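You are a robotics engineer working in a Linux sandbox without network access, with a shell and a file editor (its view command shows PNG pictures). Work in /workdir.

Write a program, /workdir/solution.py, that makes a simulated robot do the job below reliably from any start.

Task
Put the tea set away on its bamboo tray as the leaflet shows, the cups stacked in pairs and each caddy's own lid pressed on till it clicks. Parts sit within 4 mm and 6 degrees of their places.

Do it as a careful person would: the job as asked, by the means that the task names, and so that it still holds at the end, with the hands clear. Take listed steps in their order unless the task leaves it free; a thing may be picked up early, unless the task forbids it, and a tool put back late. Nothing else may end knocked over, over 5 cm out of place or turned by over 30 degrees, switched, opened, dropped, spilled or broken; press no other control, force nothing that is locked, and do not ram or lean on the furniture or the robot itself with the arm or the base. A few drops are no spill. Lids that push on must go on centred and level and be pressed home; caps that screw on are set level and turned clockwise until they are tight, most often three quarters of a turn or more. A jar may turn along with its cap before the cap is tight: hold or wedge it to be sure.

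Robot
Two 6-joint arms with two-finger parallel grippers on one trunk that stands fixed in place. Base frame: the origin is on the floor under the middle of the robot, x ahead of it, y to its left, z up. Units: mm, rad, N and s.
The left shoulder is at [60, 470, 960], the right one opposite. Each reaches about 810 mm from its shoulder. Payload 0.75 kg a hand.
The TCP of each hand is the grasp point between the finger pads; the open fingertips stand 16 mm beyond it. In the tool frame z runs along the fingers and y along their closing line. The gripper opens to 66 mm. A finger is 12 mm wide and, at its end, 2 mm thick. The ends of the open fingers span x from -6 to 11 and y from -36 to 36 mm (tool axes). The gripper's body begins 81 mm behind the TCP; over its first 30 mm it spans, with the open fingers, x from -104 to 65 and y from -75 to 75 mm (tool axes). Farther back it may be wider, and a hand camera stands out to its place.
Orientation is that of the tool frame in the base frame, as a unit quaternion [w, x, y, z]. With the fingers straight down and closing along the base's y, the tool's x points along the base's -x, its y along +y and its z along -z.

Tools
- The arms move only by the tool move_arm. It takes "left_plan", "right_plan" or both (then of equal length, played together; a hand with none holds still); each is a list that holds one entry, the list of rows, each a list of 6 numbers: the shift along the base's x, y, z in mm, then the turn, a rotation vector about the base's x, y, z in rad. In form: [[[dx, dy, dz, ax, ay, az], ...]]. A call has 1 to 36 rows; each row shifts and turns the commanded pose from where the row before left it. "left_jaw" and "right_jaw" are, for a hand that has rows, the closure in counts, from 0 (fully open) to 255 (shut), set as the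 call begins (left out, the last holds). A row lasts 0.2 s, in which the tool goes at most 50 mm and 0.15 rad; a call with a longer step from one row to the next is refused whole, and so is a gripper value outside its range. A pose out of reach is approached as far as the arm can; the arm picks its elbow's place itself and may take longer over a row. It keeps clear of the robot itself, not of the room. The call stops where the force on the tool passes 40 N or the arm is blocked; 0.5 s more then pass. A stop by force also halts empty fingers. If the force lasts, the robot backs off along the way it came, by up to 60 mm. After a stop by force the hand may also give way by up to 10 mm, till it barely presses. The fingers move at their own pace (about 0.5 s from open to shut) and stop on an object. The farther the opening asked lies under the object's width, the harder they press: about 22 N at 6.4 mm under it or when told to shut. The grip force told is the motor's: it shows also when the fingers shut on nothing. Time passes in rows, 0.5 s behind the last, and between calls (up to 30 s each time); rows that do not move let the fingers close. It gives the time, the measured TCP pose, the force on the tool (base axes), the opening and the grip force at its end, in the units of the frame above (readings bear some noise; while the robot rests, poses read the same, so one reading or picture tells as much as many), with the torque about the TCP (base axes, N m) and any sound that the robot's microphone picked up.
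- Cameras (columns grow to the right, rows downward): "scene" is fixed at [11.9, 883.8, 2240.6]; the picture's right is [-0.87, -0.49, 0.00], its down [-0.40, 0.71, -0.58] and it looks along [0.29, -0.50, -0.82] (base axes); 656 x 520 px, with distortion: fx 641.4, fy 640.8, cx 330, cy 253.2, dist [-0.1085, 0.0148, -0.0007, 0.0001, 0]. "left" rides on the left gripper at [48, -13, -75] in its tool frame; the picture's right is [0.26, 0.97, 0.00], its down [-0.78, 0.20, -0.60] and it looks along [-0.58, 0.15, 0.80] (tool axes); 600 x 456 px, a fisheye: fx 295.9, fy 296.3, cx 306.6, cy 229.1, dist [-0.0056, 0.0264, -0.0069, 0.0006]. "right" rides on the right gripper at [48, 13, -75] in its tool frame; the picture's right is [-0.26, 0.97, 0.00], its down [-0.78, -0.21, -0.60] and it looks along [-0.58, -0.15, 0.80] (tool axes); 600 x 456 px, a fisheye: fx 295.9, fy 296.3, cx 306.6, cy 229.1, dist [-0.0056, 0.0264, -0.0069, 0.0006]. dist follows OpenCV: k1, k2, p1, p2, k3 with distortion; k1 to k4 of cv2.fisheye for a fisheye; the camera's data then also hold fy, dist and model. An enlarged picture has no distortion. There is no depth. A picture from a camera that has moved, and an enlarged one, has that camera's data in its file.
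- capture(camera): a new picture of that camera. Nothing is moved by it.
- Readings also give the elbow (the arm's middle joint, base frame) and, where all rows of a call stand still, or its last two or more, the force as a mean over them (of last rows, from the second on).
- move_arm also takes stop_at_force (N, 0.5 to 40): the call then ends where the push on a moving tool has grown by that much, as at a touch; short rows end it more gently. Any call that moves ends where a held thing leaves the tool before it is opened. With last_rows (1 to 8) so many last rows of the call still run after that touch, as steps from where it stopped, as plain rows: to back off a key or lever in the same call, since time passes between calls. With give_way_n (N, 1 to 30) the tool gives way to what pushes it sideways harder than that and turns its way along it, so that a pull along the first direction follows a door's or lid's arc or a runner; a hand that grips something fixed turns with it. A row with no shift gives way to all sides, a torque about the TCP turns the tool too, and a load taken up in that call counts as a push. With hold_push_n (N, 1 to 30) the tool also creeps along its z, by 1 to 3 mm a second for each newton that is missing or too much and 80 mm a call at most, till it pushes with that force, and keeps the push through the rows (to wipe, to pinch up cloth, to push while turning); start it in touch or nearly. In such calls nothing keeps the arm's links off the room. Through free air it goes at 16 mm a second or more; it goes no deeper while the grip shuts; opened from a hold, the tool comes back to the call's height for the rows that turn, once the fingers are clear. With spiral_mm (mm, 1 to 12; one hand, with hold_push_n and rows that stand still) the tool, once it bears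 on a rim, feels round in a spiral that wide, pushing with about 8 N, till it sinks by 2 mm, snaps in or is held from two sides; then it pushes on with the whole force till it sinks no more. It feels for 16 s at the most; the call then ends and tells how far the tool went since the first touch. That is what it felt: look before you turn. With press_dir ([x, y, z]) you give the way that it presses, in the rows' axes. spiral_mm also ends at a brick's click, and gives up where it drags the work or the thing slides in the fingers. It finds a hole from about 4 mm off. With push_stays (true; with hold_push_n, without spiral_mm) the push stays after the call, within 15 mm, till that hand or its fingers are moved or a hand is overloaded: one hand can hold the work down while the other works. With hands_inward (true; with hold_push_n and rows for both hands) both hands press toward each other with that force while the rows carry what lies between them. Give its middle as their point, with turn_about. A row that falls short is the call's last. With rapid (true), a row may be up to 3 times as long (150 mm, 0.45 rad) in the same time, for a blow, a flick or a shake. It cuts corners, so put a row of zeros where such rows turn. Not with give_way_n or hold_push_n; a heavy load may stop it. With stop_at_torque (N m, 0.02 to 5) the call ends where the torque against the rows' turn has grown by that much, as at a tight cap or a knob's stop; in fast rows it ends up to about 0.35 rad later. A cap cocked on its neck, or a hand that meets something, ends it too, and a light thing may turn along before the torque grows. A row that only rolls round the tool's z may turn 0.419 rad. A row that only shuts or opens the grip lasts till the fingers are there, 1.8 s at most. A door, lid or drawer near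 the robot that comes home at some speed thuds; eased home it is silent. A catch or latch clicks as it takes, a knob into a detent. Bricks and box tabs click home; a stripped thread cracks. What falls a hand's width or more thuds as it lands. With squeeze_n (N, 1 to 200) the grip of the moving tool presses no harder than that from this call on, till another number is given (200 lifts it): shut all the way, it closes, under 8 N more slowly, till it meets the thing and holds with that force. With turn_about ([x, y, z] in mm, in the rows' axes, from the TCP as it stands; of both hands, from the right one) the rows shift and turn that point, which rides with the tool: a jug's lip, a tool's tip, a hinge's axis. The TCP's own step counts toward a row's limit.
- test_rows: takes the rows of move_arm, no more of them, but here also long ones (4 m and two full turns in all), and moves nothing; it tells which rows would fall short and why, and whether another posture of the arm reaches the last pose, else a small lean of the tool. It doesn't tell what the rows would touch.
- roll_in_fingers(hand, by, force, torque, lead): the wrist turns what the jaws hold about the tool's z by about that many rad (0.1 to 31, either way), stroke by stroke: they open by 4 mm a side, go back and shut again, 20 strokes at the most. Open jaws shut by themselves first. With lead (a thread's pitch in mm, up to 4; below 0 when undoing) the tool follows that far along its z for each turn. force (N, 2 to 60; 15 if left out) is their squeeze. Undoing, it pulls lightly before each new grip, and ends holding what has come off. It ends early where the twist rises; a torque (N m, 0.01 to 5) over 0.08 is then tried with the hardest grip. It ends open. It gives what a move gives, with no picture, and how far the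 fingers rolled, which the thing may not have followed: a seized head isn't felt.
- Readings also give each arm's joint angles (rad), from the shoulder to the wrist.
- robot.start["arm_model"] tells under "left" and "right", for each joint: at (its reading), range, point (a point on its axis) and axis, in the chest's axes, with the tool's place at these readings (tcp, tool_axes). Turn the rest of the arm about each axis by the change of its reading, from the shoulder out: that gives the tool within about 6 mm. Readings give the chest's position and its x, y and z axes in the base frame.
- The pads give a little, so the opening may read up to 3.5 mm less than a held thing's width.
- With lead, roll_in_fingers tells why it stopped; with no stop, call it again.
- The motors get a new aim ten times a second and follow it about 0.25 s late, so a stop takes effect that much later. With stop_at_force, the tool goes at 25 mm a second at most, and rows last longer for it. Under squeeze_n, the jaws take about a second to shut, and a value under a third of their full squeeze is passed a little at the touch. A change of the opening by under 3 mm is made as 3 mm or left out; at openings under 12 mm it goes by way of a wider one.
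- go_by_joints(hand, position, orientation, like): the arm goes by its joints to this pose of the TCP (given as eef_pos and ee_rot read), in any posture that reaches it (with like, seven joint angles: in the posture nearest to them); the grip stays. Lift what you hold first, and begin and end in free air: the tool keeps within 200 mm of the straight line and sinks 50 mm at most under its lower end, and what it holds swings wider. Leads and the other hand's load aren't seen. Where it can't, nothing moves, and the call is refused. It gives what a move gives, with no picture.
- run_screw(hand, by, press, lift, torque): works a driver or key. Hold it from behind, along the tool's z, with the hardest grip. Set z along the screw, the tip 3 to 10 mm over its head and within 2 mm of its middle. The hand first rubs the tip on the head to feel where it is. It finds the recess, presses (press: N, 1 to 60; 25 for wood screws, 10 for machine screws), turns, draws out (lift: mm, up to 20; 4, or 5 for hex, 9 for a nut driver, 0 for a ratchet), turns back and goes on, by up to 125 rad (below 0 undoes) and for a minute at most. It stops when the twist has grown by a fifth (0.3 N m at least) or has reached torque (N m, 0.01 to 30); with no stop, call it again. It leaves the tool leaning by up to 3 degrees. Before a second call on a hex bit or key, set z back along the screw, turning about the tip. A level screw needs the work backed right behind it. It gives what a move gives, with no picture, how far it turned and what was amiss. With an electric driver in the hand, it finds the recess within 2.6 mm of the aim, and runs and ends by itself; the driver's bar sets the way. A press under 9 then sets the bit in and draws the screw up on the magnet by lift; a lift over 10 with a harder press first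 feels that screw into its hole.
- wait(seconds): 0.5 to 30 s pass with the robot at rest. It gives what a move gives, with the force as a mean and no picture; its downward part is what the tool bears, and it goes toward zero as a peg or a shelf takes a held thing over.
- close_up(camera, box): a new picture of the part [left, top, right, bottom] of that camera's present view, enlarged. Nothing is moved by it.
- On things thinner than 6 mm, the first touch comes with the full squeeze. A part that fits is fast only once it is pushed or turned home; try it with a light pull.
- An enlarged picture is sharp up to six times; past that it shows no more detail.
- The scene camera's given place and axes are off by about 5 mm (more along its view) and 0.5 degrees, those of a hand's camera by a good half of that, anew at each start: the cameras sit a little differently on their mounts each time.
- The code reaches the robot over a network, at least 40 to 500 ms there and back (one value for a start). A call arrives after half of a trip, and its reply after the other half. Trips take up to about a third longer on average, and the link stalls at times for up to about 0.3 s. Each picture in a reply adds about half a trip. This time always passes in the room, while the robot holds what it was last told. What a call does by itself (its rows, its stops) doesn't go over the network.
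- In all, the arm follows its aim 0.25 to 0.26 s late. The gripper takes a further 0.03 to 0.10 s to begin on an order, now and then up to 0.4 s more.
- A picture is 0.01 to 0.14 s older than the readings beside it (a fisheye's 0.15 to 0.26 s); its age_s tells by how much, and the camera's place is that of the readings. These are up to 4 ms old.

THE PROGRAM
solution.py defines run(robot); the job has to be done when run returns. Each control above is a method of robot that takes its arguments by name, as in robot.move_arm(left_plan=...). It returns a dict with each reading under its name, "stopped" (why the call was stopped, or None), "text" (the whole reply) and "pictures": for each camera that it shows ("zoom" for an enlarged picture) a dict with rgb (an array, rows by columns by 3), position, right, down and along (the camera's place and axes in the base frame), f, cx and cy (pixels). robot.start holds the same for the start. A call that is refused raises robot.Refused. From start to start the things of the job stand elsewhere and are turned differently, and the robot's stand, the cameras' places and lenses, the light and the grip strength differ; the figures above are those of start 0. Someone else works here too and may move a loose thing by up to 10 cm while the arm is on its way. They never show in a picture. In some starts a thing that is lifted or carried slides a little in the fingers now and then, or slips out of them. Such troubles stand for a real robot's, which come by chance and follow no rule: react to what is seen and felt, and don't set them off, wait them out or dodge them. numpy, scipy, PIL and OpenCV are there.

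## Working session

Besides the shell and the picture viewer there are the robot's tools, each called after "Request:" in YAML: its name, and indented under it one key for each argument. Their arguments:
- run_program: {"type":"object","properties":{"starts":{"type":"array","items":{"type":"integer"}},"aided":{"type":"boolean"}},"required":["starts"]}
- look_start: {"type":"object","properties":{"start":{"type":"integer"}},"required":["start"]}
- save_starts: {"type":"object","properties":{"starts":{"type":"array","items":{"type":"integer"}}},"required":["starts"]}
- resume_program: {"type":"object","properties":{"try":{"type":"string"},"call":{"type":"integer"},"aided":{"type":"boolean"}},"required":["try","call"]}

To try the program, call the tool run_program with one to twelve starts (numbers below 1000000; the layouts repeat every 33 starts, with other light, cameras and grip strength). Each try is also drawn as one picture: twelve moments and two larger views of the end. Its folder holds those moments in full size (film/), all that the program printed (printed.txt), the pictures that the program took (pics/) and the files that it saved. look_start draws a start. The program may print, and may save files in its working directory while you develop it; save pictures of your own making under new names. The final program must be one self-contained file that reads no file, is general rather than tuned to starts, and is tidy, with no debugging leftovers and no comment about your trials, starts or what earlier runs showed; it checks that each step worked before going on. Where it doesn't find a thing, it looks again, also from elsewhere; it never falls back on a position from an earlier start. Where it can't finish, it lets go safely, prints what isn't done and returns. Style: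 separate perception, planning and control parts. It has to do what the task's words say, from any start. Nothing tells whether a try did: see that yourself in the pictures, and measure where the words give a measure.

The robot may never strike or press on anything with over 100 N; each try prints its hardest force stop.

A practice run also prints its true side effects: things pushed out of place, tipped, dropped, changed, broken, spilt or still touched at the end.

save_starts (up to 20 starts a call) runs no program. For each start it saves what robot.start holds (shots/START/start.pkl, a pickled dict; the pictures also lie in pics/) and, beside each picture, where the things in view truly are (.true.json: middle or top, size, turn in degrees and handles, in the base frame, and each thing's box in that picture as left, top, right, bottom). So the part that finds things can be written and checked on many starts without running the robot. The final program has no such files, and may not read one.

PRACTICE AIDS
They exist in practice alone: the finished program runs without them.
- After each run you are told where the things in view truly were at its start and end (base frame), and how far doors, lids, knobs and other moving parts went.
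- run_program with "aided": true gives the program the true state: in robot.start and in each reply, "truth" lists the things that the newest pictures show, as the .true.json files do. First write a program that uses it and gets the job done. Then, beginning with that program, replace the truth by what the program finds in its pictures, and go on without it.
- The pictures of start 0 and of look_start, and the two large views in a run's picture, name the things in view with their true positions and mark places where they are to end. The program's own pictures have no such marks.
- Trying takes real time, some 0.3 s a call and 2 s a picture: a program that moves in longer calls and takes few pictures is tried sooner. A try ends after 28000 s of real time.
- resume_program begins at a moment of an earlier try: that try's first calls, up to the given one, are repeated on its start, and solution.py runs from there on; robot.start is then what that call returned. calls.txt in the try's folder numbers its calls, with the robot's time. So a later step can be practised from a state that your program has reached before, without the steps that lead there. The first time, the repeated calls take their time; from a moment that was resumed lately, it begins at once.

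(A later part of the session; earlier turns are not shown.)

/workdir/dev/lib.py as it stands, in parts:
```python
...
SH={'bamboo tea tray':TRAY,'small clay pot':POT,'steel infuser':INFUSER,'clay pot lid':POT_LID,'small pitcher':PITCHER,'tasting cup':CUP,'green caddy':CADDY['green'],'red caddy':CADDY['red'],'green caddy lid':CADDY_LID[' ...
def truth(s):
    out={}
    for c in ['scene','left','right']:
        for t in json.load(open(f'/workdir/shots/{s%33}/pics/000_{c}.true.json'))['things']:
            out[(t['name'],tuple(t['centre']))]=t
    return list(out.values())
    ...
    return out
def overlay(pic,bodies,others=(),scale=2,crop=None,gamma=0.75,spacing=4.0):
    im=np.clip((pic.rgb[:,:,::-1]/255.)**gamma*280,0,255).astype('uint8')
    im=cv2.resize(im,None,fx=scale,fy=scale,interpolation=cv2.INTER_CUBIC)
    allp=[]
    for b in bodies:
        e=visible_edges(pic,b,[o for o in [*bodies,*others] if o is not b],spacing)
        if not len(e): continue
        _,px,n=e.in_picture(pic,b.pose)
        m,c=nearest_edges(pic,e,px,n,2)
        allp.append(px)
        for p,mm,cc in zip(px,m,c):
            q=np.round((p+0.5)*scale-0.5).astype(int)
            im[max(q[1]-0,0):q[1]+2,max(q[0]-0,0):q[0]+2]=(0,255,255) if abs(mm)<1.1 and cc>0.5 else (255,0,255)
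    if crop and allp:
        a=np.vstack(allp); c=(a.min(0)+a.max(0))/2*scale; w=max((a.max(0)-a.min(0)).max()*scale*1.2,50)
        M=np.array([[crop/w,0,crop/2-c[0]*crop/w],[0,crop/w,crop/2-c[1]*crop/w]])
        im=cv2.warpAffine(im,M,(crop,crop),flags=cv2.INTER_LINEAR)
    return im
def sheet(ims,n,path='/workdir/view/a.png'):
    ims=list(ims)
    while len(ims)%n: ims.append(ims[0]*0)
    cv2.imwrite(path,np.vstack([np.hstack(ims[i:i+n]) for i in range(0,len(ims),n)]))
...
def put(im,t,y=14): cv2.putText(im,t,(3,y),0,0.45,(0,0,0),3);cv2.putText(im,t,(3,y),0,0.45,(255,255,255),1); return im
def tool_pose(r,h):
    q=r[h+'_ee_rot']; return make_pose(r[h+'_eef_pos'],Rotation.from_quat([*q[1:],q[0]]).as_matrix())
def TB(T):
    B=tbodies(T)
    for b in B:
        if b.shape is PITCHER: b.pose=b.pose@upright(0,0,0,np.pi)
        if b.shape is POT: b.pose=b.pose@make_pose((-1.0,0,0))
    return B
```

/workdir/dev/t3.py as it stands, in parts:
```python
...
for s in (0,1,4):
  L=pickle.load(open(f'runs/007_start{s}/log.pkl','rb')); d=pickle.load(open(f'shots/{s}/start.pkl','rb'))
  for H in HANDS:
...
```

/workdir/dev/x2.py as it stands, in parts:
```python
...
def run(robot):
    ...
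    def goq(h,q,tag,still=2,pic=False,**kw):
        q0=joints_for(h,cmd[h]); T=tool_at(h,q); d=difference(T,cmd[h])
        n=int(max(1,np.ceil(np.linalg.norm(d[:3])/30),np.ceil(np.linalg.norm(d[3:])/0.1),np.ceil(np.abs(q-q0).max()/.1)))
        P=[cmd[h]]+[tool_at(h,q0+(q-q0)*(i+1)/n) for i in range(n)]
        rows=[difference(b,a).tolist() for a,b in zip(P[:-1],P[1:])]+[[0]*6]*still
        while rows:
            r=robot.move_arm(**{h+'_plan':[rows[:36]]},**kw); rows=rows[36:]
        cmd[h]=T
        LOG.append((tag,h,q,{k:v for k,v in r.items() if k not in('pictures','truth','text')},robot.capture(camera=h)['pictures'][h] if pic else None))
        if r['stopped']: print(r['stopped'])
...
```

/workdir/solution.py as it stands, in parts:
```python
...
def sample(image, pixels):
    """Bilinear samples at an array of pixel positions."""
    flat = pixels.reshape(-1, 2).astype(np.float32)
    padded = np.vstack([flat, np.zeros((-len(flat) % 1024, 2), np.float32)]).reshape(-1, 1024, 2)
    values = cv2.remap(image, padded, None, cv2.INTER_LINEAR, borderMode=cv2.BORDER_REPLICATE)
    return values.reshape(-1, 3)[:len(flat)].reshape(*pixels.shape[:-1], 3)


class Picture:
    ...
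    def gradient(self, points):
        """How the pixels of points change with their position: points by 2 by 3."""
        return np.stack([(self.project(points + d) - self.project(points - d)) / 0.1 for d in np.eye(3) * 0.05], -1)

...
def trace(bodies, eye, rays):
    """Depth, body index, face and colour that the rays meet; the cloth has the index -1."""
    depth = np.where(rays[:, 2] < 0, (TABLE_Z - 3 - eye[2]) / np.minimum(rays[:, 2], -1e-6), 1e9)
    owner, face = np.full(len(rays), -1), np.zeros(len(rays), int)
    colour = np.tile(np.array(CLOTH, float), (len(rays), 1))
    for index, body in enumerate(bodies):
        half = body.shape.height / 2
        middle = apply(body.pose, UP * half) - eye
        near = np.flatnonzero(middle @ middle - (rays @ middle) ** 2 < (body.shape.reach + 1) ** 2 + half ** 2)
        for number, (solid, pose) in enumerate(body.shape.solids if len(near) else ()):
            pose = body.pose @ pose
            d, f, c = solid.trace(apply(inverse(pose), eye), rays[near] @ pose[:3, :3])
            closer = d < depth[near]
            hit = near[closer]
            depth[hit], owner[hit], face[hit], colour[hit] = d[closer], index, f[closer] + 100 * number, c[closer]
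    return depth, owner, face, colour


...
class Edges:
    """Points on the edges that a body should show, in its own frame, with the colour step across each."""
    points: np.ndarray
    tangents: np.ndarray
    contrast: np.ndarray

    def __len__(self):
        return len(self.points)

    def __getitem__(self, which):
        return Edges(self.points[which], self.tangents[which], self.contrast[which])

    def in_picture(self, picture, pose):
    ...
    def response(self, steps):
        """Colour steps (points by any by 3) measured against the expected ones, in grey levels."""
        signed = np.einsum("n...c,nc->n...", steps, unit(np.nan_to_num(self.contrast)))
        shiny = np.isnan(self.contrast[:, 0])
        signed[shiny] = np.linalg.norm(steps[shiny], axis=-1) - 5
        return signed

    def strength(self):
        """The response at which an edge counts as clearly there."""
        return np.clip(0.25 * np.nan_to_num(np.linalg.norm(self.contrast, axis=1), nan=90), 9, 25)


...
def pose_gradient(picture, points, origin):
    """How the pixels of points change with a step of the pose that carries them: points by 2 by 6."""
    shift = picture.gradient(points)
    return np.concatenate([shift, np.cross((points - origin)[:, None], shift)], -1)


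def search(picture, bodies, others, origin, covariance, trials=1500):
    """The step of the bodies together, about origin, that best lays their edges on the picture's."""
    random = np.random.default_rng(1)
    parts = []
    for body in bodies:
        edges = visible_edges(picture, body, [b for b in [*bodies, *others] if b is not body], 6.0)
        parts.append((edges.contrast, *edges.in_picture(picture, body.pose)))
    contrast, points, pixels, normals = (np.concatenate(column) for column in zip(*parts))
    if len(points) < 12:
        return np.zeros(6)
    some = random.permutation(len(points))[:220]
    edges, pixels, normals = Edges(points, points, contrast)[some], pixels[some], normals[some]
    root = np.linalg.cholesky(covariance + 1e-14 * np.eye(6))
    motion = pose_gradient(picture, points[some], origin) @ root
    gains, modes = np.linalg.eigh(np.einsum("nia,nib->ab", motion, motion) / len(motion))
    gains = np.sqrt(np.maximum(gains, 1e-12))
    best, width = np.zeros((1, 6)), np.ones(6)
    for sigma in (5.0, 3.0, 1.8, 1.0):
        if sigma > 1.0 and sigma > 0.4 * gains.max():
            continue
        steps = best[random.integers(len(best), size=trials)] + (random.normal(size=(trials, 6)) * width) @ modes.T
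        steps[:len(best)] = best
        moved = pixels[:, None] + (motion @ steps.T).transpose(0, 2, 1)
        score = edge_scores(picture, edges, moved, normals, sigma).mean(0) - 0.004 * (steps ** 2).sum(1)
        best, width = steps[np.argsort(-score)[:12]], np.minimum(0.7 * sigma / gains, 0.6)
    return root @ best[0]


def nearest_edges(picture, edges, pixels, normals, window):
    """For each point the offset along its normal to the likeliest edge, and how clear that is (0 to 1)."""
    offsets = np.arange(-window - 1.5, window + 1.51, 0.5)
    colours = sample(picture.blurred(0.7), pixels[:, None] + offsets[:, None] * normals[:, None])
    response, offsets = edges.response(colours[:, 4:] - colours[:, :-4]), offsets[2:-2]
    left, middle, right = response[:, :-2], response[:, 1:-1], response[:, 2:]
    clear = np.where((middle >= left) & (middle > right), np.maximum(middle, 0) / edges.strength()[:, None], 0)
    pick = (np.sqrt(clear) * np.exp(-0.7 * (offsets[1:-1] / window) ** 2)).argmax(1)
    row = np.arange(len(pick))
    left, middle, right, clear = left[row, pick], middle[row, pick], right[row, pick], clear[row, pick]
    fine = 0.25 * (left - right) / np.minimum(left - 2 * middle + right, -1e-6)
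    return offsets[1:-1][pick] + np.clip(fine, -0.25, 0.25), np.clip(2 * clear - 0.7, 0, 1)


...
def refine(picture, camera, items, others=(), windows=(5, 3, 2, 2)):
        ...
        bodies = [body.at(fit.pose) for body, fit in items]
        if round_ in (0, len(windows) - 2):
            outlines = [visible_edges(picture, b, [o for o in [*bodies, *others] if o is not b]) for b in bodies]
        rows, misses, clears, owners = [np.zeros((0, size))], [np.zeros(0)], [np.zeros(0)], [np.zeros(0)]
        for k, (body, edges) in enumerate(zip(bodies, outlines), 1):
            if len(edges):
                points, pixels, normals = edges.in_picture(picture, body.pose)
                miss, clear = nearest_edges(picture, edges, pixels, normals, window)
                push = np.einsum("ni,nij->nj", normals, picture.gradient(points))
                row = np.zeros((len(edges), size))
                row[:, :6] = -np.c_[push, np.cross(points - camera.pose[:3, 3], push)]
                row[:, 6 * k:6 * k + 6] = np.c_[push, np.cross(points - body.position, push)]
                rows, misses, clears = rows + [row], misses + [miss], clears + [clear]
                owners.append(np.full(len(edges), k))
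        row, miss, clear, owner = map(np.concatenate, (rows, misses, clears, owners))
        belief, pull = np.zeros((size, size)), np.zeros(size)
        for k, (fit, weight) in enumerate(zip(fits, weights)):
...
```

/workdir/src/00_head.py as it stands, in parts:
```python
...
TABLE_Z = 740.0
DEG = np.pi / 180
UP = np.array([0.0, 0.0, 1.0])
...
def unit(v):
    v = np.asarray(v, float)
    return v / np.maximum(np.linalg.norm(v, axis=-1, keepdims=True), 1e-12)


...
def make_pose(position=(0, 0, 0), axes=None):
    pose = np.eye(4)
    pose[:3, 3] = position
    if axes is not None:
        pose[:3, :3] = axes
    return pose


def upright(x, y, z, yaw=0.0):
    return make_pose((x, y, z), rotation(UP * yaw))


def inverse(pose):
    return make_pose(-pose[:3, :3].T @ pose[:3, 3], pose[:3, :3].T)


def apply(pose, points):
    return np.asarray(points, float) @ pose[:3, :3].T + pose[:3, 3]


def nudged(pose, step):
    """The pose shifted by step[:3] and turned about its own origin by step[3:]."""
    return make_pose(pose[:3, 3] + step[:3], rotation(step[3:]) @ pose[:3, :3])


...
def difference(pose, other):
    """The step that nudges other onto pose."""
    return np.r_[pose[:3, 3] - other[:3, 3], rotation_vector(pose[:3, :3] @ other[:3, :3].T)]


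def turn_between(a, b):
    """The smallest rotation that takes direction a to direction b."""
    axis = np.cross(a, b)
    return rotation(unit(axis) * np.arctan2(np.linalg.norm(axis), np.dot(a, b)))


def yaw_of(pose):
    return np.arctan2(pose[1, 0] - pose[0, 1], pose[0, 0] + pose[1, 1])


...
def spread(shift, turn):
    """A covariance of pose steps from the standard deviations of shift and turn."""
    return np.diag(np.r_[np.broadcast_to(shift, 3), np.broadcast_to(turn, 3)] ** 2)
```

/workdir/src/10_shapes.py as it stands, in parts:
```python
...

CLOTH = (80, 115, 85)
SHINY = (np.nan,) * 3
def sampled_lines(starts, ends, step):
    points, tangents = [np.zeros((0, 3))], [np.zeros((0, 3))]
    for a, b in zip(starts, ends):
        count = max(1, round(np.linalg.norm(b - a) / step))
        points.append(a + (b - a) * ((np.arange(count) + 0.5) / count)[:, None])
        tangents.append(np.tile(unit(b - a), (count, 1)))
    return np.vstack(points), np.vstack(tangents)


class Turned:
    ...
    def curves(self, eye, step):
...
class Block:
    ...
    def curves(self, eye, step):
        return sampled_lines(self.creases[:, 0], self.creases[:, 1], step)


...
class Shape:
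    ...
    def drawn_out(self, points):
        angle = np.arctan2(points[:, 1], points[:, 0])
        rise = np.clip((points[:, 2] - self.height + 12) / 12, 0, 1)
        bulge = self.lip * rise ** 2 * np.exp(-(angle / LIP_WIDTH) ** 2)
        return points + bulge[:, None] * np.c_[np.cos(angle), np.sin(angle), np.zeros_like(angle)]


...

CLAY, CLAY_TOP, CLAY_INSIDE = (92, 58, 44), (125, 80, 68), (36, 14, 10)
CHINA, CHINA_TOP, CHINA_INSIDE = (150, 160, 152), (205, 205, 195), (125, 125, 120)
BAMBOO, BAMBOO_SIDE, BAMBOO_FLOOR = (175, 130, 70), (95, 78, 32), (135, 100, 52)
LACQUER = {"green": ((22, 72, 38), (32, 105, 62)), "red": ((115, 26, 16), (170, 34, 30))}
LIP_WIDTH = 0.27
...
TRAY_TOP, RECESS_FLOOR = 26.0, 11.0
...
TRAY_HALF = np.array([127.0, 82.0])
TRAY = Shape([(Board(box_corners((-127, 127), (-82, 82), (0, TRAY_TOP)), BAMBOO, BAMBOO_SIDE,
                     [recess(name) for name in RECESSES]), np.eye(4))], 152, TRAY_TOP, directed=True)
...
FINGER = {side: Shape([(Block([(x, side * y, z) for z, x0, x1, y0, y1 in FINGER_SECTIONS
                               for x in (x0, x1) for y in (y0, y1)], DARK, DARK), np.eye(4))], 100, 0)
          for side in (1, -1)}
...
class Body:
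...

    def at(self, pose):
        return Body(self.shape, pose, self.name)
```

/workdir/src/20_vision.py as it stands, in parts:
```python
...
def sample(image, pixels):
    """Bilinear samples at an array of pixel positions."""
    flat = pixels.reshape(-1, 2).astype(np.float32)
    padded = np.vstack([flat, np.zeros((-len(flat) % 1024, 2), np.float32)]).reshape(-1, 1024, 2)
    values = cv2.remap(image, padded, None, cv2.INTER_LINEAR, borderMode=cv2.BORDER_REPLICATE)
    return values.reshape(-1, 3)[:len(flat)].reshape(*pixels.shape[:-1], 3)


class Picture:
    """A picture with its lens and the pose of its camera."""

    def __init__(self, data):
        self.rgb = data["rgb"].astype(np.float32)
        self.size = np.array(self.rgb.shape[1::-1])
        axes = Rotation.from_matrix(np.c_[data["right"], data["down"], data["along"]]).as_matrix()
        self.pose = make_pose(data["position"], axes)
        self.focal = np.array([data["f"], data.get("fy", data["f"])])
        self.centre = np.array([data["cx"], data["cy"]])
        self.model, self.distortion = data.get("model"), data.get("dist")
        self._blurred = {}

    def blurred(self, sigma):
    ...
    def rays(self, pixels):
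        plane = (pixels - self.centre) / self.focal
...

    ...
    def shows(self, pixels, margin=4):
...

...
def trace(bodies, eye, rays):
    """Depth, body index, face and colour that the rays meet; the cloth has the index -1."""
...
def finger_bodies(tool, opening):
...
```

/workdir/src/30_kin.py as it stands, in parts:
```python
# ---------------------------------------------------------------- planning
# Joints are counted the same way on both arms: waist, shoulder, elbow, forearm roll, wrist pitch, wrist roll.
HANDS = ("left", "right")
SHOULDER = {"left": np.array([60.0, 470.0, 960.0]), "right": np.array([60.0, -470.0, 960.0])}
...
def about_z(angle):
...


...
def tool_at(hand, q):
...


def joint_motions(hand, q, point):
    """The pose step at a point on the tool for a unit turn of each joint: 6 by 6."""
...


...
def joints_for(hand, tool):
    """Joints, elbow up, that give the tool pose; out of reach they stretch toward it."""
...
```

```bash
cd /workdir && python3 - <<'E'
import re
p='src/10_shapes.py'; s=open(p).read()
s=s.replace("CLOTH = (80, 115, 85)","CLOTH = (92, 117, 91)")
open(p,'w').write(s)
p='src/20_vision.py'; s=open(p).read()
s=s.replace('''class Picture:
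    """A picture with its lens and the pose of its camera."""

    def __init__(self, data):
        self.rgb = data["rgb"].astype(np.float32)
''','''def balanced(rgb):
    """The picture with its brightness and colour cast set so that the cloth has the colour CLOTH."""
    colours = cv2.GaussianBlur(rgb, (0, 0), 1.5)[::4, ::4].reshape(-1, 3)
    red, green, blue = colours.T
    cloth = (green > 45) & (green > 1.1 * red) & (green > 1.08 * blue) & (green < 1.6 * red)
    return rgb * np.float32(CLOTH / np.median(colours[cloth], axis=0)) if cloth.sum() > 300 else rgb


class Picture:
    """A picture with its lens, the pose of its camera and the fingers that stand in its view."""

    def __init__(self, data):
        self.rgb = balanced(data["rgb"].astype(np.float32))
        self.fingers_from_camera = []
''')
open(p,'w').write(s)
E
cat > dev/t9.py <<'E'
exec(open('/workdir/dev/lib.py').read())
R=pickle.load(open('dev/cal007.pkl','rb'))
acc={}
for s in (0,1,4):
  L=[l for l in pickle.load(open(f'runs/007_start{s}/log.pkl','rb')) if l[4] is not None]
  B=[Body(SH[n],p,n) for n,p in R[s,'B']]
  for l,o in list(zip(L,R[s]))[::2]:
    if o['sup']<.6: continue
    pic=Picture(l[4]); F=finger_bodies(o['cam']@inverse(o['told'])@o['tool'],66); pic.pose=o['cam']
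    px=np.mgrid[4:596:3,4:452:3].reshape(2,-1).T.astype(float); px=px[pic.shows(px)]
    d,ow,f,c=trace(B+F,pic.pose[:3,3],pic.rays(px)); col=sample(pic.rgb,px)
    for i,b in enumerate(B+F):
        for ff in np.unique(f[ow==i]):
            m=(ow==i)&(f==ff); acc.setdefault((b.name,int(ff) if ff<100 and b.name!='finger' else 100,tuple(np.nan_to_num(c[m][0]).astype(int).tolist())),[]).append(col[m])
for k in sorted(acc):
    a=np.vstack(acc[k])
    if len(a)>30: print(k,len(a),*[np.percentile(a,p,axis=0).astype(int) for p in(50,10,90)])
E
python3 dev/t9.py
```

```text
('bamboo tea tray', 0, (95, 78, 32)) 4556 [65 56 29] [50 44 20] [84 75 45]
('bamboo tea tray', 1, (95, 78, 32)) 10071 [68 59 31] [41 37 18] [91 78 45]
('bamboo tea tray', 3, (175, 130, 70)) 113776 [179 142  83] [155 120  67] [207 166 104]
('bamboo tea tray', 4, (95, 78, 32)) 2759 [89 75 37] [71 58 26] [107  93  57]
('bamboo tea tray', 5, (95, 78, 32)) 2597 [60 58 33] [44 43 21] [101  87  52]
('bamboo tea tray', 6, (40, 100, 66)) 228 [138 105  56] [101  72  39] [163 125  70]
('bamboo tea tray', 6, (130, 40, 42)) 13070 [131  97  58] [55 50 39] [166 130  81]
('bamboo tea tray', 6, (135, 100, 52)) 20913 [130  96  57] [56 53 39] [164 128  78]
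('bamboo tea tray', 7, (95, 78, 32)) 17728 [73 49 20] [50 34 11] [100  70  33]
('bamboo tea tray', 8, (175, 130, 70)) 4262 [152 120  72] [116  87  46] [187 151  98]
('clay pot lid', 1, (92, 58, 44)) 51 [41 37 27] [26 27 19] [59 59 44]
('clay pot lid', 3, (92, 58, 44)) 176 [67 51 40] [47 36 26] [94 73 60]
('clay pot lid', 4, (125, 80, 68)) 3969 [119  80  69] [98 67 56] [138  98  88]
('clay pot lid', 7, (92, 58, 44)) 218 [66 39 30] [51 29 21] [88 61 50]
('clay pot lid', 8, (125, 80, 68)) 254 [104  67  55] [79 50 40] [123  85  73]
('clay pot lid', 9, (125, 80, 68)) 320 [127  86  75] [115  76  65] [141 102  89]
('finger', 100, (35, 35, 35)) 728329 [24 26 24] [10 11 11] [101 112  94]
('green caddy', 2, (22, 72, 38)) 4460 [27 56 32] [17 42 23] [44 69 44]
('green caddy', 3, (32, 105, 62)) 773 [42 73 50] [29 57 37] [71 94 74]
('green caddy', 4, (0, 0, 0)) 1120 [53 64 49] [35 46 35] [86 89 77]
('green caddy', 5, (0, 0, 0)) 304 [ 95 104  95] [60 62 55] [155 160 156]
('green caddy', 6, (0, 0, 0)) 2587 [35 36 35] [11 12 12] [61 63 61]
('green caddy', 7, (0, 0, 0)) 172 [73 74 75] [48 49 49] [186 184 180]
('green caddy lid', 3, (22, 72, 38)) 1230 [20 48 28] [12 35 19] [44 69 47]
('green caddy lid', 4, (32, 105, 62)) 299 [48 88 61] [33 66 44] [ 68 108  78]
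('green caddy lid', 5, (32, 105, 62)) 2909 [ 47 100  66] [41 87 58] [ 65 117  79]
('red caddy', 2, (115, 26, 16)) 4911 [83 30 19] [59 21 12] [106  49  33]
('red caddy', 3, (170, 34, 30)) 652 [102  40  32] [72 27 21] [126  65  53]
('red caddy', 4, (0, 0, 0)) 1105 [76 63 49] [58 45 35] [108  88  75]
('red caddy', 5, (0, 0, 0)) 265 [80 82 73] [53 54 48] [114 119 109]
('red caddy', 6, (0, 0, 0)) 2208 [30 30 31] [11 11 11] [70 69 68]
('red caddy', 7, (0, 0, 0)) 165 [80 79 81] [58 61 60] [126 126 125]
('red caddy lid', 3, (115, 26, 16)) 1215 [72 26 17] [52 16  9] [90 55 42]
('red caddy lid', 4, (170, 34, 30)) 336 [125  51  43] [92 37 30] [150  84  69]
('red caddy lid', 5, (170, 34, 30)) 3390 [156  48  42] [132  41  35] [171  66  60]
('small clay pot', 1, (92, 58, 44)) 44 [66 79 60] [51 64 47] [83 99 80]
('small clay pot', 2, (92, 58, 44)) 4691 [56 45 33] [41 34 24] [73 61 46]
('small clay pot', 3, (92, 58, 44)) 909 [91 61 48] [76 50 38] [110  77  63]
('small clay pot', 4, (92, 58, 44)) 1408 [96 62 50] [82 52 40] [113  77  64]
('small clay pot', 5, (92, 58, 44)) 532 [78 49 38] [63 37 27] [98 69 57]
('small clay pot', 6, (125, 80, 68)) 987 [109  80  68] [90 61 50] [127 105  91]
('small clay pot', 7, (36, 14, 10)) 3127 [34 15 10] [21  6  3] [67 45 38]
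('small clay pot', 8, (36, 14, 10)) 206 [77 61 56] [58 45 40] [89 70 65]
('small clay pot', 100, (92, 58, 44)) 1125 [78 60 47] [48 37 27] [118 113  93]
('small pitcher', 2, (150, 160, 152)) 3623 [100 111  98] [66 76 64] [127 137 125]
('small pitcher', 3, (150, 160, 152)) 758 [111 121 107] [ 88 100  85] [132 143 130]
('small pitcher', 4, (150, 160, 152)) 504 [107 117 104] [92 99 89] [158 162 152]
('small pitcher', 5, (205, 205, 195)) 773 [189 194 182] [156 160 150] [214 220 209]
('small pitcher', 6, (125, 125, 120)) 3218 [104 106  98] [74 76 69] [155 158 149]
('small pitcher', 7, (125, 125, 120)) 464 [131 130 121] [91 91 84] [206 208 201]
('steel infuser', 2, (0, 0, 0)) 1660 [50 65 50] [38 52 39] [64 81 63]
('steel infuser', 4, (0, 0, 0)) 731 [68 86 67] [57 74 56] [ 86 101  85]
('steel infuser', 5, (0, 0, 0)) 1903 [125 130 129] [ 96 102  99] [220 225 221]
('steel infuser', 6, (0, 0, 0)) 1748 [59 60 60] [27 28 28] [88 88 88]
('steel infuser', 7, (0, 0, 0)) 377 [118 117 116] [55 55 55] [208 207 204]
('tasting cup', 1, (125, 125, 120)) 108 [47 57 47] [31 41 33] [58 68 60]
('tasting cup', 2, (125, 125, 120)) 515 [57 67 57] [40 50 41] [78 90 81]
('tasting cup', 4, (150, 160, 152)) 6886 [86 98 86] [68 78 66] [107 119 108]
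('tasting cup', 5, (28, 55, 105)) 1447 [54 66 64] [33 44 46] [81 96 88]
('tasting cup', 6, (150, 160, 152)) 2033 [105 115 106] [71 82 76] [142 151 141]
('tasting cup', 7, (205, 205, 195)) 5412 [187 192 182] [156 161 151] [217 222 213]
('tasting cup', 8, (125, 125, 120)) 9429 [101 104  96] [82 84 78] [138 140 130]
('tasting cup', 9, (125, 125, 120)) 7290 [119 119 111] [82 82 76] [152 151 143]
```

```bash
cd /workdir && git init -q 2>/dev/null; printf 'runs\nshots\nview\npics\nstart0\n*.pkl\n' > .gitignore; git add -A >/dev/null 2>&1; git commit -qm base 2>&1 | tail -1; mv src/30_kin.py src/15_kin.py; python3 - <<'E'
p='/workdir/src/10_shapes.py'; s=open(p).read()
s=s.replace('''CLAY, CLAY_TOP, CLAY_INSIDE = (92, 58, 44), (125, 80, 68), (36, 14, 10)
CHINA, CHINA_TOP, CHINA_INSIDE = (150, 160, 152), (205, 205, 195), (125, 125, 120)
BAMBOO, BAMBOO_SIDE, BAMBOO_FLOOR = (175, 130, 70), (95, 78, 32), (135, 100, 52)
LACQUER = {"green": ((22, 72, 38), (32, 105, 62)), "red": ((115, 26, 16), (170, 34, 30))}''',
'''CLAY, CLAY_TOP, CLAY_INSIDE = (68, 49, 38), (116, 80, 68), (34, 15, 10)
CHINA, CHINA_TOP, CHINA_INSIDE = (104, 112, 102), (188, 193, 182), (105, 107, 99)
BAMBOO, BAMBOO_SIDE, BAMBOO_FLOOR = (179, 142, 83), (72, 55, 26), (140, 105, 58)
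LACQUER = {"green": ((26, 55, 32), (45, 96, 63)), "red": ((80, 29, 19), (150, 47, 41))}''')
s=s.replace("(28, 55, 105)","(35, 50, 70)")
s=s.replace('''    def at(self, pose):
        return Body(self.shape, pose, self.name)
''','''    def at(self, pose):
        return Body(self.shape, pose, self.name)


def finger_bodies(tool, opening):
    return [Body(FINGER[side], tool @ make_pose((0, side * opening / 2, 0)), "finger") for side in (1, -1)]
''')
open(p,'w').write(s)
p='/workdir/src/15_kin.py'; s=open(p).read()
s=s.replace("# ---------------------------------------------------------------- planning","# -------------------------------------------------------------------- arms")
s+='''

class ArmModel:
    """How an arm truly stands at given joint readings.

    Its values are the joints' offsets, the shift and tilt of its stand, and those of the camera on its mount.
    """
    SPREAD = np.repeat([0.05, 0.05, 6.0, 0.007, 3.5, 0.006], 3)

    def __init__(self, hand, mount):
        self.hand, self.told_mount = hand, mount
        self.set(np.zeros(18))

    def set(self, values):
        self.values, self.offsets = values, values[:6]
        self.stand = nudged(make_pose(SHOULDER[self.hand]), values[6:12]) @ make_pose(-SHOULDER[self.hand])
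        self.mount = nudged(self.told_mount, values[12:])

    def tool(self, q):
        return self.stand @ tool_at(self.hand, q + self.offsets)

    def camera(self, q):
        return self.tool(q) @ self.mount

    def joints(self, tool):
        return joints_for(self.hand, inverse(self.stand) @ tool) - self.offsets

    def camera_gradient(self, q):
        """How the camera's pose changes with the values: 6 by 18."""
        tool = self.tool(q)
        eye = apply(tool, self.mount[:3, 3])
        return np.hstack([joint_motions(self.hand, q + self.offsets, eye), carried(eye - SHOULDER[self.hand]),
                          np.kron(np.eye(2), tool[:3, :3])])
'''
open(p,'w').write(s)
p='/workdir/src/00_head.py'; s=open(p).read()
s=s.replace('''def turn_between(a, b):''','''def carried(lever):
    """The matrix that turns a pose step into the step of a pose carried along at this lever."""
    matrix = np.eye(6)
    matrix[:3, 3:] = np.cross(np.eye(3), lever).T
    return matrix


def turn_between(a, b):''')
open(p,'w').write(s)
E
cat > src/20_vision.py <<'E'
# -------------------------------------------------------------- perception

def sample(image, pixels):
    """Bilinear samples at an array of pixel positions."""
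    flat = pixels.reshape(-1, 2).astype(np.float32)
    padded = np.vstack([flat, np.zeros((-len(flat) % 1024, 2), np.float32)]).reshape(-1, 1024, 2)
    values = cv2.remap(image, padded, None, cv2.INTER_LINEAR, borderMode=cv2.BORDER_REPLICATE)
    return values.reshape(-1, *image.shape[2:])[:len(flat)].reshape(*pixels.shape[:-1], *image.shape[2:])


def balanced(rgb):
    """The picture with its brightness and colour cast set so that the cloth has the colour CLOTH."""
    colours = cv2.GaussianBlur(rgb, (0, 0), 1.5)[::4, ::4].reshape(-1, 3)
    red, green, blue = colours.T
    cloth = (green > 45) & (green > 1.1 * red) & (green > 1.08 * blue) & (green < 1.6 * red)
    return rgb * np.float32(CLOTH / np.median(colours[cloth], axis=0)) if cloth.sum() > 300 else rgb


class Picture:
    """A picture of a hand's fisheye camera, with the arm's joints and the grip's opening when it was taken."""

    def __init__(self, data, model, q, opening):
        self.rgb = balanced(data["rgb"].astype(np.float32))
        self.size = np.array(self.rgb.shape[1::-1])
        self.focal = np.array([data["f"], data["fy"]])
        self.centre = np.array([data["cx"], data["cy"]])
        self.distortion = [*data["dist"][::-1], 1]
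        self.model, self.q, self.opening = model, q, opening
        self._blurred = {}
        self.place()

    def place(self, pose=None):
        """Puts the camera at a pose, or else where the arm's model has it."""
        self.pose = self.model.camera(self.q) if pose is None else pose
        self.eye = self.pose[:3, 3]
        self.tool = self.pose @ inverse(self.model.mount)
        self.fingers = finger_bodies(self.tool, self.opening)

    def blurred(self, sigma):
        if sigma not in self._blurred:
            self._blurred[sigma] = cv2.GaussianBlur(self.rgb, (0, 0), sigma)
        return self._blurred[sigma]

    def _radius(self, angle):
        return angle * np.polyval(self.distortion, angle ** 2)

    def project(self, points):
        local = (points - self.eye) @ self.pose[:3, :3]
        off_axis = np.maximum(np.hypot(local[..., 0], local[..., 1]), 1e-9)
        scale = self._radius(np.minimum(np.arctan2(off_axis, local[..., 2]), 1.6)) / off_axis
        return local[..., :2] * scale[..., None] * self.focal + self.centre

    def rays(self, pixels):
        plane = (pixels - self.centre) / self.focal
        angles = np.linspace(0, 1.4, 700)
        angle = np.interp(np.linalg.norm(plane, axis=-1), self._radius(angles), angles)[..., None]
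        return np.concatenate([unit(plane) * np.sin(angle), np.cos(angle)], -1) @ self.pose[:3, :3].T

    def shows(self, pixels):
        u, v = pixels[..., 0], pixels[..., 1]
        return ((u > 4) & (u < self.size[0] - 5) & (v > 4) & (v < 0.88 * self.size[1])
                & (np.hypot(u - self.centre[0], v - self.centre[1]) < 1.04 * self.focal[0]))

    def gradient(self, points):
        """How the pixels of points change with their position: points by 2 by 3."""
        return np.stack([(self.project(points + d) - self.project(points - d)) / 0.1 for d in np.eye(3) * 0.05], -1)

    def pixels_per_mm(self, point):
        return self.focal[0] / np.linalg.norm(point - self.eye)

    def look_at(self, points, behind=(), sigma=0.7):
        """The colours at points, and whether they are in view past the fingers and the bodies given."""
        coarse = np.mgrid[:self.size[1]:4, :self.size[0]:4][::-1].transpose(1, 2, 0)
        owner = trace([*self.fingers, *behind], self.eye, self.rays(coarse).reshape(-1, 3))[1]
        covered = cv2.dilate(np.float32(owner >= 0).reshape(coarse.shape[:2]), np.ones((3, 3)))
        pixels = self.project(points)
        return sample(self.blurred(sigma), pixels), self.shows(pixels) & (sample(covered, pixels / 4) < 0.3)


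def trace(bodies, eye, rays):
    """Depth, body index, face and colour that the rays meet; the cloth has the index -1."""
    depth = np.where(rays[:, 2] < 0, (TABLE_Z - 6 - eye[2]) / np.minimum(rays[:, 2], -1e-6), 1e9)
    owner, face = np.full(len(rays), -1), np.zeros(len(rays), int)
    colour = np.tile(np.array(CLOTH, float), (len(rays), 1))
    for index, body in enumerate(bodies):
        half = body.shape.height / 2
        middle = apply(body.pose, UP * half) - eye
        near = np.flatnonzero(middle @ middle - (rays @ middle) ** 2 < (body.shape.reach + 1) ** 2 + half ** 2)
        depth[near[owner[near] < 0]] = 1e9
        for number, (solid, pose) in enumerate(body.shape.solids if len(near) else ()):
            pose = body.pose @ pose
            d, f, c = solid.trace(apply(inverse(pose), eye), rays[near] @ pose[:3, :3])
            closer = d < depth[near]
            hit = near[closer]
            depth[hit], owner[hit], face[hit], colour[hit] = d[closer], index, f[closer] + 100 * number, c[closer]
    return depth, owner, face, colour


@dataclass
class Edges:
    """Points on edges that should show, with the edges' directions and the colour step across each."""
    points: np.ndarray
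    tangents: np.ndarray
    contrast: np.ndarray

    def __len__(self):
        return len(self.points)

    def __getitem__(self, which):
        return Edges(self.points[which], self.tangents[which], self.contrast[which])

    def moved(self, motion):
        return Edges(apply(motion, self.points), self.tangents @ motion[:3, :3].T, self.contrast)

    def in_picture(self, picture):
        """Their pixels and normals."""
        pixels = picture.project(self.points)
        along = unit(picture.project(self.points + 0.05 * self.tangents) - pixels)
        return pixels, along[:, ::-1] * [1, -1]

    def response(self, steps):
        """Colour steps (points by any by 3) measured against the expected ones, in grey levels."""
        signed = np.einsum("n...c,nc->n...", steps, unit(np.nan_to_num(self.contrast)))
        shiny = np.isnan(self.contrast[:, 0])
        signed[shiny] = np.linalg.norm(steps[shiny], axis=-1) - 5
        return signed

    def strength(self):
        """The response at which an edge counts as clearly there."""
        return np.clip(0.25 * np.nan_to_num(np.linalg.norm(self.contrast, axis=1), nan=90), 9, 25)


def joined(many):
    return Edges(*(np.vstack([getattr(edges, name) for edges in many]) for name in ("points", "tangents", "contrast")))


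def body_edges(picture, body, others, spacing):
    step = max(0.8, spacing / picture.pixels_per_mm(body.position))
    found = []
    for solid, pose in body.shape.solids:
        points, tangents = solid.curves(apply(inverse(body.pose @ pose), picture.eye), step)
        found.append(Edges(points, tangents, np.zeros_like(points)).moved(body.pose @ pose))
    edges = joined(found)
    edges = edges[picture.shows(picture.project(edges.points))]
    if not len(edges):
        return edges
    pixels, normals = edges.in_picture(picture)
    offsets = np.array([-2.5, -0.15, 0.15, 2.5])[:, None, None]
    rays = picture.rays(pixels + offsets * normals).reshape(-1, 3)
    traced = trace([body, *picture.fingers, *others], picture.eye, rays)
    depth, owner, face, colour = (t.reshape(4, len(edges), *t.shape[1:]) for t in traced)
    distance = np.linalg.norm(edges.points - picture.eye, axis=1)
    on_body = ((owner[1:3] == 0) & (np.abs(depth[1:3] - distance) < 4)).any(0)
    edges.contrast = colour[2] - colour[1]
    faint = ((owner[1] == owner[2]) & (face[1] == face[2])) | (np.linalg.norm(edges.contrast, axis=1) < 20)
    on_finger = (owner == 1) | (owner == 2)
    edges.contrast[on_finger[1:3].any(0)] = np.nan
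    edges = edges[on_body & ~faint & ~(on_finger & (depth < distance)).any(0)]
    if body.shape.lip:
        own = edges.moved(inverse(body.pose))
        points = body.shape.drawn_out(own.points)
        tangents = unit(body.shape.drawn_out(own.points + 0.05 * own.tangents) - points)
        edges = Edges(points, tangents, own.contrast).moved(body.pose)
    return edges


def visible_edges(picture, bodies, others, spacing=4.0):
    return joined([body_edges(picture, body, [b for b in [*bodies, *others] if b is not body], spacing)
                   for body in bodies])


def edge_scores(picture, edges, pixels, normals, sigma):
    """Per edge point and trial, how well an edge shows there: -1 to 1. Pixels are points by trials by 2."""
    image, across = picture.blurred(sigma), 1.2 * max(sigma, 1.0) * normals[:, None]
    response = edges.response(sample(image, pixels + across) - sample(image, pixels - across))
    return np.tanh(response / (edges.strength()[:, None] * max(1.0, sigma ** 0.5))) * picture.shows(pixels)


def pose_gradient(picture, points, origin):
    """How the pixels of points change with a step of the pose that carries them: points by 2 by 6."""
    shift = picture.gradient(points)
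    return np.concatenate([shift, np.cross((points - origin)[:, None], shift)], -1)


def search(picture, edges, origin, covariance, trials=1200):
    """The pose step about origin that best lays the edges on the picture's, from coarse to fine."""
    if len(edges) < 12:
        return np.zeros(6)
    random = np.random.default_rng(1)
    edges = edges[random.permutation(len(edges))[:200]]
    pixels, normals = edges.in_picture(picture)
    root = np.linalg.cholesky(covariance + 1e-12 * np.eye(6))
    motion = pose_gradient(picture, edges.points, origin) @ root
    gains, modes = np.linalg.eigh(np.einsum("nia,nib->ab", motion, motion) / len(motion))
    gains = np.sqrt(np.maximum(gains, 1e-12))
    best, width = np.zeros((1, 6)), np.ones(6)
    for sigma in (5.0, 3.0, 1.8, 1.0):
        if sigma > 1.0 and sigma > 0.4 * gains.max():
            continue
        steps = best[random.integers(len(best), size=trials)] + (random.normal(size=(trials, 6)) * width) @ modes.T
        steps[:len(best)] = best
        moved = pixels[:, None] + (motion @ steps.T).transpose(0, 2, 1)
        score = edge_scores(picture, edges, moved, normals, sigma).mean(0) - 0.004 * (steps ** 2).sum(1)
        best, width = steps[np.argsort(-score)[:12]], np.minimum(0.7 * sigma / gains, 0.6)
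    return root @ best[0]


def nearest_edges(picture, edges, pixels, normals, window):
    """For each point the offset along its normal to the likeliest edge, and how clear that is (0 to 1)."""
    offsets = np.arange(-window - 1.5, window + 1.51, 0.5)
    colours = sample(picture.blurred(0.7), pixels[:, None] + offsets[:, None] * normals[:, None])
    response, offsets = edges.response(colours[:, 4:] - colours[:, :-4]), offsets[2:-2]
    left, middle, right = response[:, :-2], response[:, 1:-1], response[:, 2:]
    clear = np.where((middle >= left) & (middle > right), np.maximum(middle, 0) / edges.strength()[:, None], 0)
    pick = (np.sqrt(clear) * np.exp(-0.7 * (offsets[1:-1] / window) ** 2)).argmax(1)
    row = np.arange(len(pick))
    left, middle, right, clear = left[row, pick], middle[row, pick], right[row, pick], clear[row, pick]
    fine = 0.25 * (left - right) / np.minimum(left - 2 * middle + right, -1e-6)
    return offsets[1:-1][pick] + np.clip(fine, -0.25, 0.25), np.clip(2 * clear - 0.7, 0, 1)


@dataclass
class Fit:
    pose: np.ndarray
    covariance: np.ndarray
    support: float = 0.0    # the share of the expected edge points that were found
    count: int = 0          # how many were expected


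EDGE_NOISE = 1.2


def fit_pose(picture, bodies, others, covariance, wide=True):
    """Fits the pose of the first body to the picture's edges; the rest of the bodies move along with it."""
    prior = pose = bodies[0].pose
    belief = np.linalg.inv(covariance + 1e-12 * np.eye(6))
    if wide:
        pose = nudged(prior, search(picture, visible_edges(picture, bodies, others, 6.0), prior[:3, 3], covariance))
    for window, renew in ((4, True), (3, False), (2, True), (2, False)):
        if renew:
            moved = [body.at(pose @ inverse(prior) @ body.pose) for body in bodies]
            outline = visible_edges(picture, moved, others).moved(inverse(pose))
            if len(outline) < 12:
                return Fit(prior, covariance)
        edges = outline.moved(pose)
        pixels, normals = edges.in_picture(picture)
        miss, clear = nearest_edges(picture, edges, pixels, normals, window)
        rows = np.einsum("ni,nij->nj", normals, pose_gradient(picture, edges.points, pose[:3, 3]))
        step, pull = np.zeros(6), belief @ difference(prior, pose)
        for scale in np.array([0.6, 0.4, 0.3, 0.3]) * window:
            trust = clear / (1 + ((miss - rows @ step) / scale) ** 2) ** 2 / EDGE_NOISE ** 2
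            information = belief + (rows.T * trust) @ rows
            step = np.linalg.solve(information, pull + rows.T @ (trust * miss))
        pose = nudged(pose, step)
    return Fit(pose, np.linalg.inv(information), np.mean((np.abs(miss - rows @ step) < 1.1) * clear), len(edges))
E
cat > src/25_find.py <<'E'
class Grid:
    """Points on a level, a step apart; the first index runs along x and the second along y."""

    def __init__(self, low, high, step):
        self.low, self.step = np.array(low, float), step
        self.xy = np.stack(np.meshgrid(*(np.arange(a, b, step) for a, b in zip(low, high)), indexing="ij"), -1)
        self.shape = self.xy.shape[:2]

    def at(self, z):
        return np.dstack([self.xy, np.full(self.shape, z)])

    def index(self, points):
        cell = np.round((points[..., :2] - self.low) / self.step).astype(int)
        return np.clip(cell[..., 0], 0, self.shape[0] - 1), np.clip(cell[..., 1], 0, self.shape[1] - 1)


WORKSPACE = (180, -560), (940, 720)


def correlate(image, kernel):
    return cv2.filter2D(np.float32(image), -1, np.float32(kernel), borderType=cv2.BORDER_CONSTANT)


def is_bamboo(colours):
    red, green, blue = np.moveaxis(colours, -1, 0)
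    return (red > 1.08 * green) & (green > 1.25 * blue) & (green > 0.68 * red)


def is_cloth(colours):
    red, green, blue = np.moveaxis(colours, -1, 0)
    return (green > 1.12 * red) & (green > 1.12 * blue) & (green < 1.6 * red) & (green > 30)


def guess_tray(picture):
    """The tray's rough pose, up to half a turn, from where the picture shows bamboo."""
    grid, window = Grid(*WORKSPACE, 6), Grid((-180, -180), (181, 181), 6)
    colours, seen = picture.look_at(grid.at(TABLE_Z + TRAY_TOP), sigma=1.8)
    bamboo = is_bamboo(colours) & seen
    best = (0, None)
    for yaw in np.arange(0, np.pi, 4 * DEG):
        beyond = (np.abs(window.xy @ about_z(yaw)[:2, :2]) - TRAY_HALF).max(-1)
        inside, around = np.clip(0.5 - beyond / 16, 0, 1), beyond < 30
        score = correlate(bamboo, 2 * inside - around) - 0.5 * correlate(seen & ~bamboo, inside)
        if score.max() / inside.sum() > max(best[0], 0.15):
            best = (score.max() / inside.sum(), upright(*grid.xy.reshape(-1, 2)[score.argmax()], TABLE_Z, yaw))
    return best[1]


def find_tray(picture, covariance, others=()):
    """The tray's fit in a picture where nothing is known of its place."""
    guess = guess_tray(picture)
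    if guess is None:
        return Fit(None, covariance)
    fits = [fit_pose(picture, [Body(TRAY, guess @ upright(0, 0, 0, turn))], others, covariance) for turn in (0, np.pi)]
    fits += [fit_pose(picture, [Body(TRAY, fit.pose)], others, covariance) for fit in fits]
    return max(fits, key=lambda fit: fit.support)


READING_NOISE = spread(0.3, 0.0012)


class Calibration:
    """Fits both arms' models and the tray's place to what the hands' cameras have seen of the tray."""

    def __init__(self, models):
        self.models, self.sightings, self.tray = models, [], None
        self.belief = np.diag(np.r_[ArmModel.SPREAD, ArmModel.SPREAD, 1e3, 1e3, 10] ** -2.0)
        self.covariance = np.linalg.inv(self.belief)

    def gradient(self, hand, q):
        """How the tray's pose, as this camera would find it, strays with the unknowns: 6 by 39."""
        model, rows, first = self.models[hand], np.zeros((6, 39)), 18 * HANDS.index(hand)
        rows[:, first:first + 18] = -carried(self.tray[:3, 3] - model.camera(q)[:3, 3]) @ model.camera_gradient(q)
        rows[[0, 1, 5], [36, 37, 38]] = 1
        return rows

    def doubt(self, hand, q):
        """The covariance of the tray's pose in a picture yet to be taken."""
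        rows = self.gradient(hand, q)
        return rows @ self.covariance @ rows.T + READING_NOISE

    def add(self, picture, fit):
        self.sightings.append((picture.model.hand, picture.q, inverse(picture.pose) @ fit.pose, fit.covariance))
        if self.tray is None:
            self.tray = upright(*fit.pose[:2, 3], TABLE_Z, yaw_of(fit.pose))
        for _ in range(5):
            information = self.belief.copy()
            pull = -self.belief @ np.r_[(*(self.models[hand].values for hand in HANDS), np.zeros(3))]
            for hand, q, seen, covariance in self.sightings:
                miss = difference(self.models[hand].camera(q) @ seen, self.tray)
                rows, weight = self.gradient(hand, q), np.linalg.inv(covariance + READING_NOISE)
                weight /= np.sqrt(1 + miss @ weight @ miss / 12)
                information += rows.T @ weight @ rows
                pull += rows.T @ weight @ miss
            self.covariance = np.linalg.inv(information)
            step = self.covariance @ pull
            for hand, change in zip(HANDS, step[:36].reshape(2, 18)):
                self.models[hand].set(self.models[hand].values + change)
            self.tray = nudged(self.tray, np.r_[step[36:38], 0, 0, 0, step[38]])
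E
python3 - <<'E'
p='/workdir/dev/lib.py'; s=open(p).read()
a=s.index('def overlay'); b=s.index('def sheet')
s=s[:a]+'''def overlay(pic,bodies,others=(),scale=2,crop=None,gamma=0.75,spacing=4.0,dots=True):
    im=np.clip((np.maximum(pic.rgb[:,:,::-1],0)/255.)**gamma*280,0,255).astype('uint8')
    im=cv2.resize(im,None,fx=scale,fy=scale,interpolation=cv2.INTER_CUBIC)
    e=visible_edges(pic,bodies,others,spacing) if bodies else []
    if len(e):
        px,n=e.in_picture(pic)
        m,c=nearest_edges(pic,e,px,n,2)
        for p,mm,cc in zip(px,m,c) if dots else ():
            q=np.round((p+0.5)*scale-0.5).astype(int); k=2 if scale>1 else 1
            im[max(q[1],0):q[1]+k,max(q[0],0):q[0]+k]=(0,255,255) if abs(mm)<1.1 and cc>0.5 else (255,0,255)
    if crop:
        a=px if len(e) else np.array([[0,0],[600,456]]); c=(a.min(0)+a.max(0))/2*scale; w=max((a.max(0)-a.min(0)).max()*scale*1.2,50)
        M=np.array([[crop/w,0,crop/2-c[0]*crop/w],[0,crop/w,crop/2-c[1]*crop/w]])
        im=cv2.warpAffine(im,M,(crop,crop),flags=cv2.INTER_LINEAR)
    return im
def told_mount(r,h,p=None):
    p=p or r['pictures'][h]
    return inverse(tool_pose(r,h))@make_pose(p['position'],Rotation.from_matrix(np.c_[p['right'],p['down'],p['along']]).as_matrix())
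'''+s[b:]
open(p,'w').write(s)
E
cat > dev/t10.py <<'E'
exec(open('/workdir/dev/lib.py').read())
ims=[]
for s in range(33):
    d=pickle.load(open(f'shots/{s}/start.pkl','rb')); T=[b for b in TB(truth(s)) if b.shape is TRAY][0]
    for h in HANDS:
        m=ArmModel(h,told_mount(d,h)); pic=Picture(d['pictures'][h],m,joints_for(h,tool_pose(d,h)),66)
        t=time.time(); f=find_tray(pic,spread((10,10,25),4*DEG))
        if f.pose is None: print(s,h,'none'); continue
        e=difference(f.pose,T.pose)
        print(s,h,'%.2f'%f.support,f.count,e[:3].round(),(e[3:]/DEG).round(),'%.1f'%(time.time()-t))
        if f.support<.7: ims.append(put(overlay(pic,[Body(TRAY,f.pose)],scale=2,crop=300),f'{s}{h} {f.support:.2f}'))
sheet(ims,6)
E
python3 dev/t10.py | paste - - 
```

```text
bash: line 47: git: command not found
0 left 0.74 120 [ 23. -12.   9.] [ 1. -4.  1.] 0.7	0 right 0.97 277 [24. -1.  4.] [-4. -3.  4.] 0.8
1 left 0.89 285 [ 16.   9. -10.] [ 3. -3. -3.] 1.0	1 right 0.95 330 [-30.   2. -10.] [0. 5. 3.] 0.8
2 left 0.89 298 [-14. -23.   1.] [-3.  1. -2.] 0.7	2 right 0.84 262 [  7. -15.  -4.] [-2. -0. -1.] 0.4
3 left 0.96 202 [ 6. 13. -7.] [ 1. -1.  0.] 0.7	3 right 0.93 172 [-13.  -4. -10.] [-1.  2.  2.] 0.8
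4 left 0.96 258 [ -1. -14.  -0.] [-2.  0. -1.] 0.6	4 right 0.85 180 [ 1. -2. -6.] [-0.  0. -1.] 0.4
5 left 0.84 258 [-9. -6. -7.] [ 1.  1. -3.] 0.6	5 right 0.95 241 [  9. -10.   1.] [-2. -2.  0.] 0.4
6 left 0.95 366 [-21.  -5. -12.] [-2.  4. -3.] 0.6	6 right none
7 left 0.94 249 [ 1. 11. -4.] [-0.  1.  2.] 0.5	7 right 0.83 175 [ -7.   3. -12.] [-0.  2.  3.] 0.5
8 left 0.87 242 [-5. -1. -4.] [-1.  1. -1.] 0.6	8 right 0.93 335 [-14. -11.  -3.] [-2.  3.  1.] 0.7
9 left none	9 right 0.98 186 [ 4. -4. -1.] [-0. -0. -1.] 0.5
10 left 0.79 356 [ -4. -19.   7.] [-1. -3. -3.] 0.8	10 right 0.81 320 [-7. -2. -2.] [-1.  3. -1.] 0.9
11 left 0.84 302 [-10.  15.  -8.] [ 2.  2. -1.] 0.7	11 right 0.95 251 [  6. -15.  -5.] [-2. -0. -0.] 0.6
12 left 0.96 216 [ 9.  2. -2.] [ 1. -2. -1.] 0.6	12 right 0.95 248 [ 5. -4. 10.] [ 4.  3. -8.] 0.9
13 left 0.97 271 [-3. 16. -5.] [ 3.  1. -1.] 0.8	13 right 0.85 135 [ 11. -35. -13.] [-3.  1. -5.] 0.5
14 left 0.93 316 [ -2. -14.   0.] [-2. -0. -0.] 1.0	14 right 0.79 284 [ 21. -11.   0.] [ 0.  2. -6.] 0.8
15 left 0.96 149 [-6. -9. -6.] [-1.  0. -1.] 0.7	15 right 0.98 252 [ -3. -14.  -7.] [-1.  2. -1.] 0.8
16 left 0.91 182 [-23. -12. -11.] [-2.  4. -2.] 0.4	16 right 0.97 274 [ -5. -12.  -8.] [-3.  1.  2.] 0.5
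17 left 0.81 269 [13. -9. 10.] [-4.  1.  6.] 0.5	17 right 0.97 273 [-13. -19. -12.] [ 0.  5. -5.] 0.6
18 left 0.78 240 [  9. -11.   8.] [ 1. -3. -3.] 0.4	18 right 0.89 388 [-14.   4.  -6.] [0. 2. 3.] 0.6
19 left 0.31 320 [144.  42. -11.] [-26.  -5. 176.] 0.5	19 right 0.94 237 [-18.  14.  -3.] [ 2.  3. -0.] 0.5
20 left 0.79 262 [ -7. -15.   9.] [-4.  2.  2.] 0.5	20 right 0.80 313 [13.  7.  3.] [ 2.  0. -3.] 0.5
21 left 0.97 277 [ -9.  -4. -14.] [ 0.  2. -3.] 0.6	21 right 0.92 236 [-3. 15. 10.] [ 3.  1. -1.] 0.5
22 left 0.61 174 [-11.  47.  14.] [ 7. 11. 87.] 0.5	22 right 0.98 232 [-16. -19. -17.] [ 1.  5. -5.] 0.8
23 left 0.86 360 [-8.  2. -5.] [ 1. -1. -3.] 0.9	23 right 0.87 212 [-11.  -8. -12.] [-0.  3.  0.] 0.6
24 left 0.99 162 [-17. -18.  -1.] [-2.  2. -2.] 0.4	24 right none
25 left 0.89 143 [12. 10.  3.] [ 1. -2.  2.] 0.4	25 right 0.84 379 [ -2. -16. -10.] [-2.  4. -3.] 0.5
26 left 0.92 209 [19. 26.  2.] [ 1. -2.  3.] 0.4	26 right 0.97 177 [-17.  22.  -7.] [ 3.  2. -1.] 0.4
27 left 0.97 246 [-12.  29. -12.] [0. 3. 4.] 0.4	27 right 0.97 223 [ -0. -11. -10.] [-2.  2.  0.] 0.5
28 left 0.90 378 [-12.  17. -13.] [2. 2. 1.] 0.5	28 right none
29 left 0.79 264 [ -9. -16.  14.] [-3.  2.  1.] 0.5	29 right 0.87 465 [-12.   1.  -4.] [ 0.  3. -0.] 0.6
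30 left 0.93 235 [-1.  2. -4.] [ 1. -0. -1.] 0.5	30 right 0.94 240 [-17.   0.  -0.] [-0. -0.  4.] 0.5
31 left 0.92 264 [14. 12.  1.] [ 1. -3.  1.] 0.7	31 right 0.89 332 [-12.  -0.  -5.] [-1.  2.  1.] 0.7
32 left 0.95 230 [-19. -10.  -3.] [-3.  4.  2.] 0.6	32 right 0.95 193 [ -8. -16.  -5.] [-0.  2. -3.] 0.5
```

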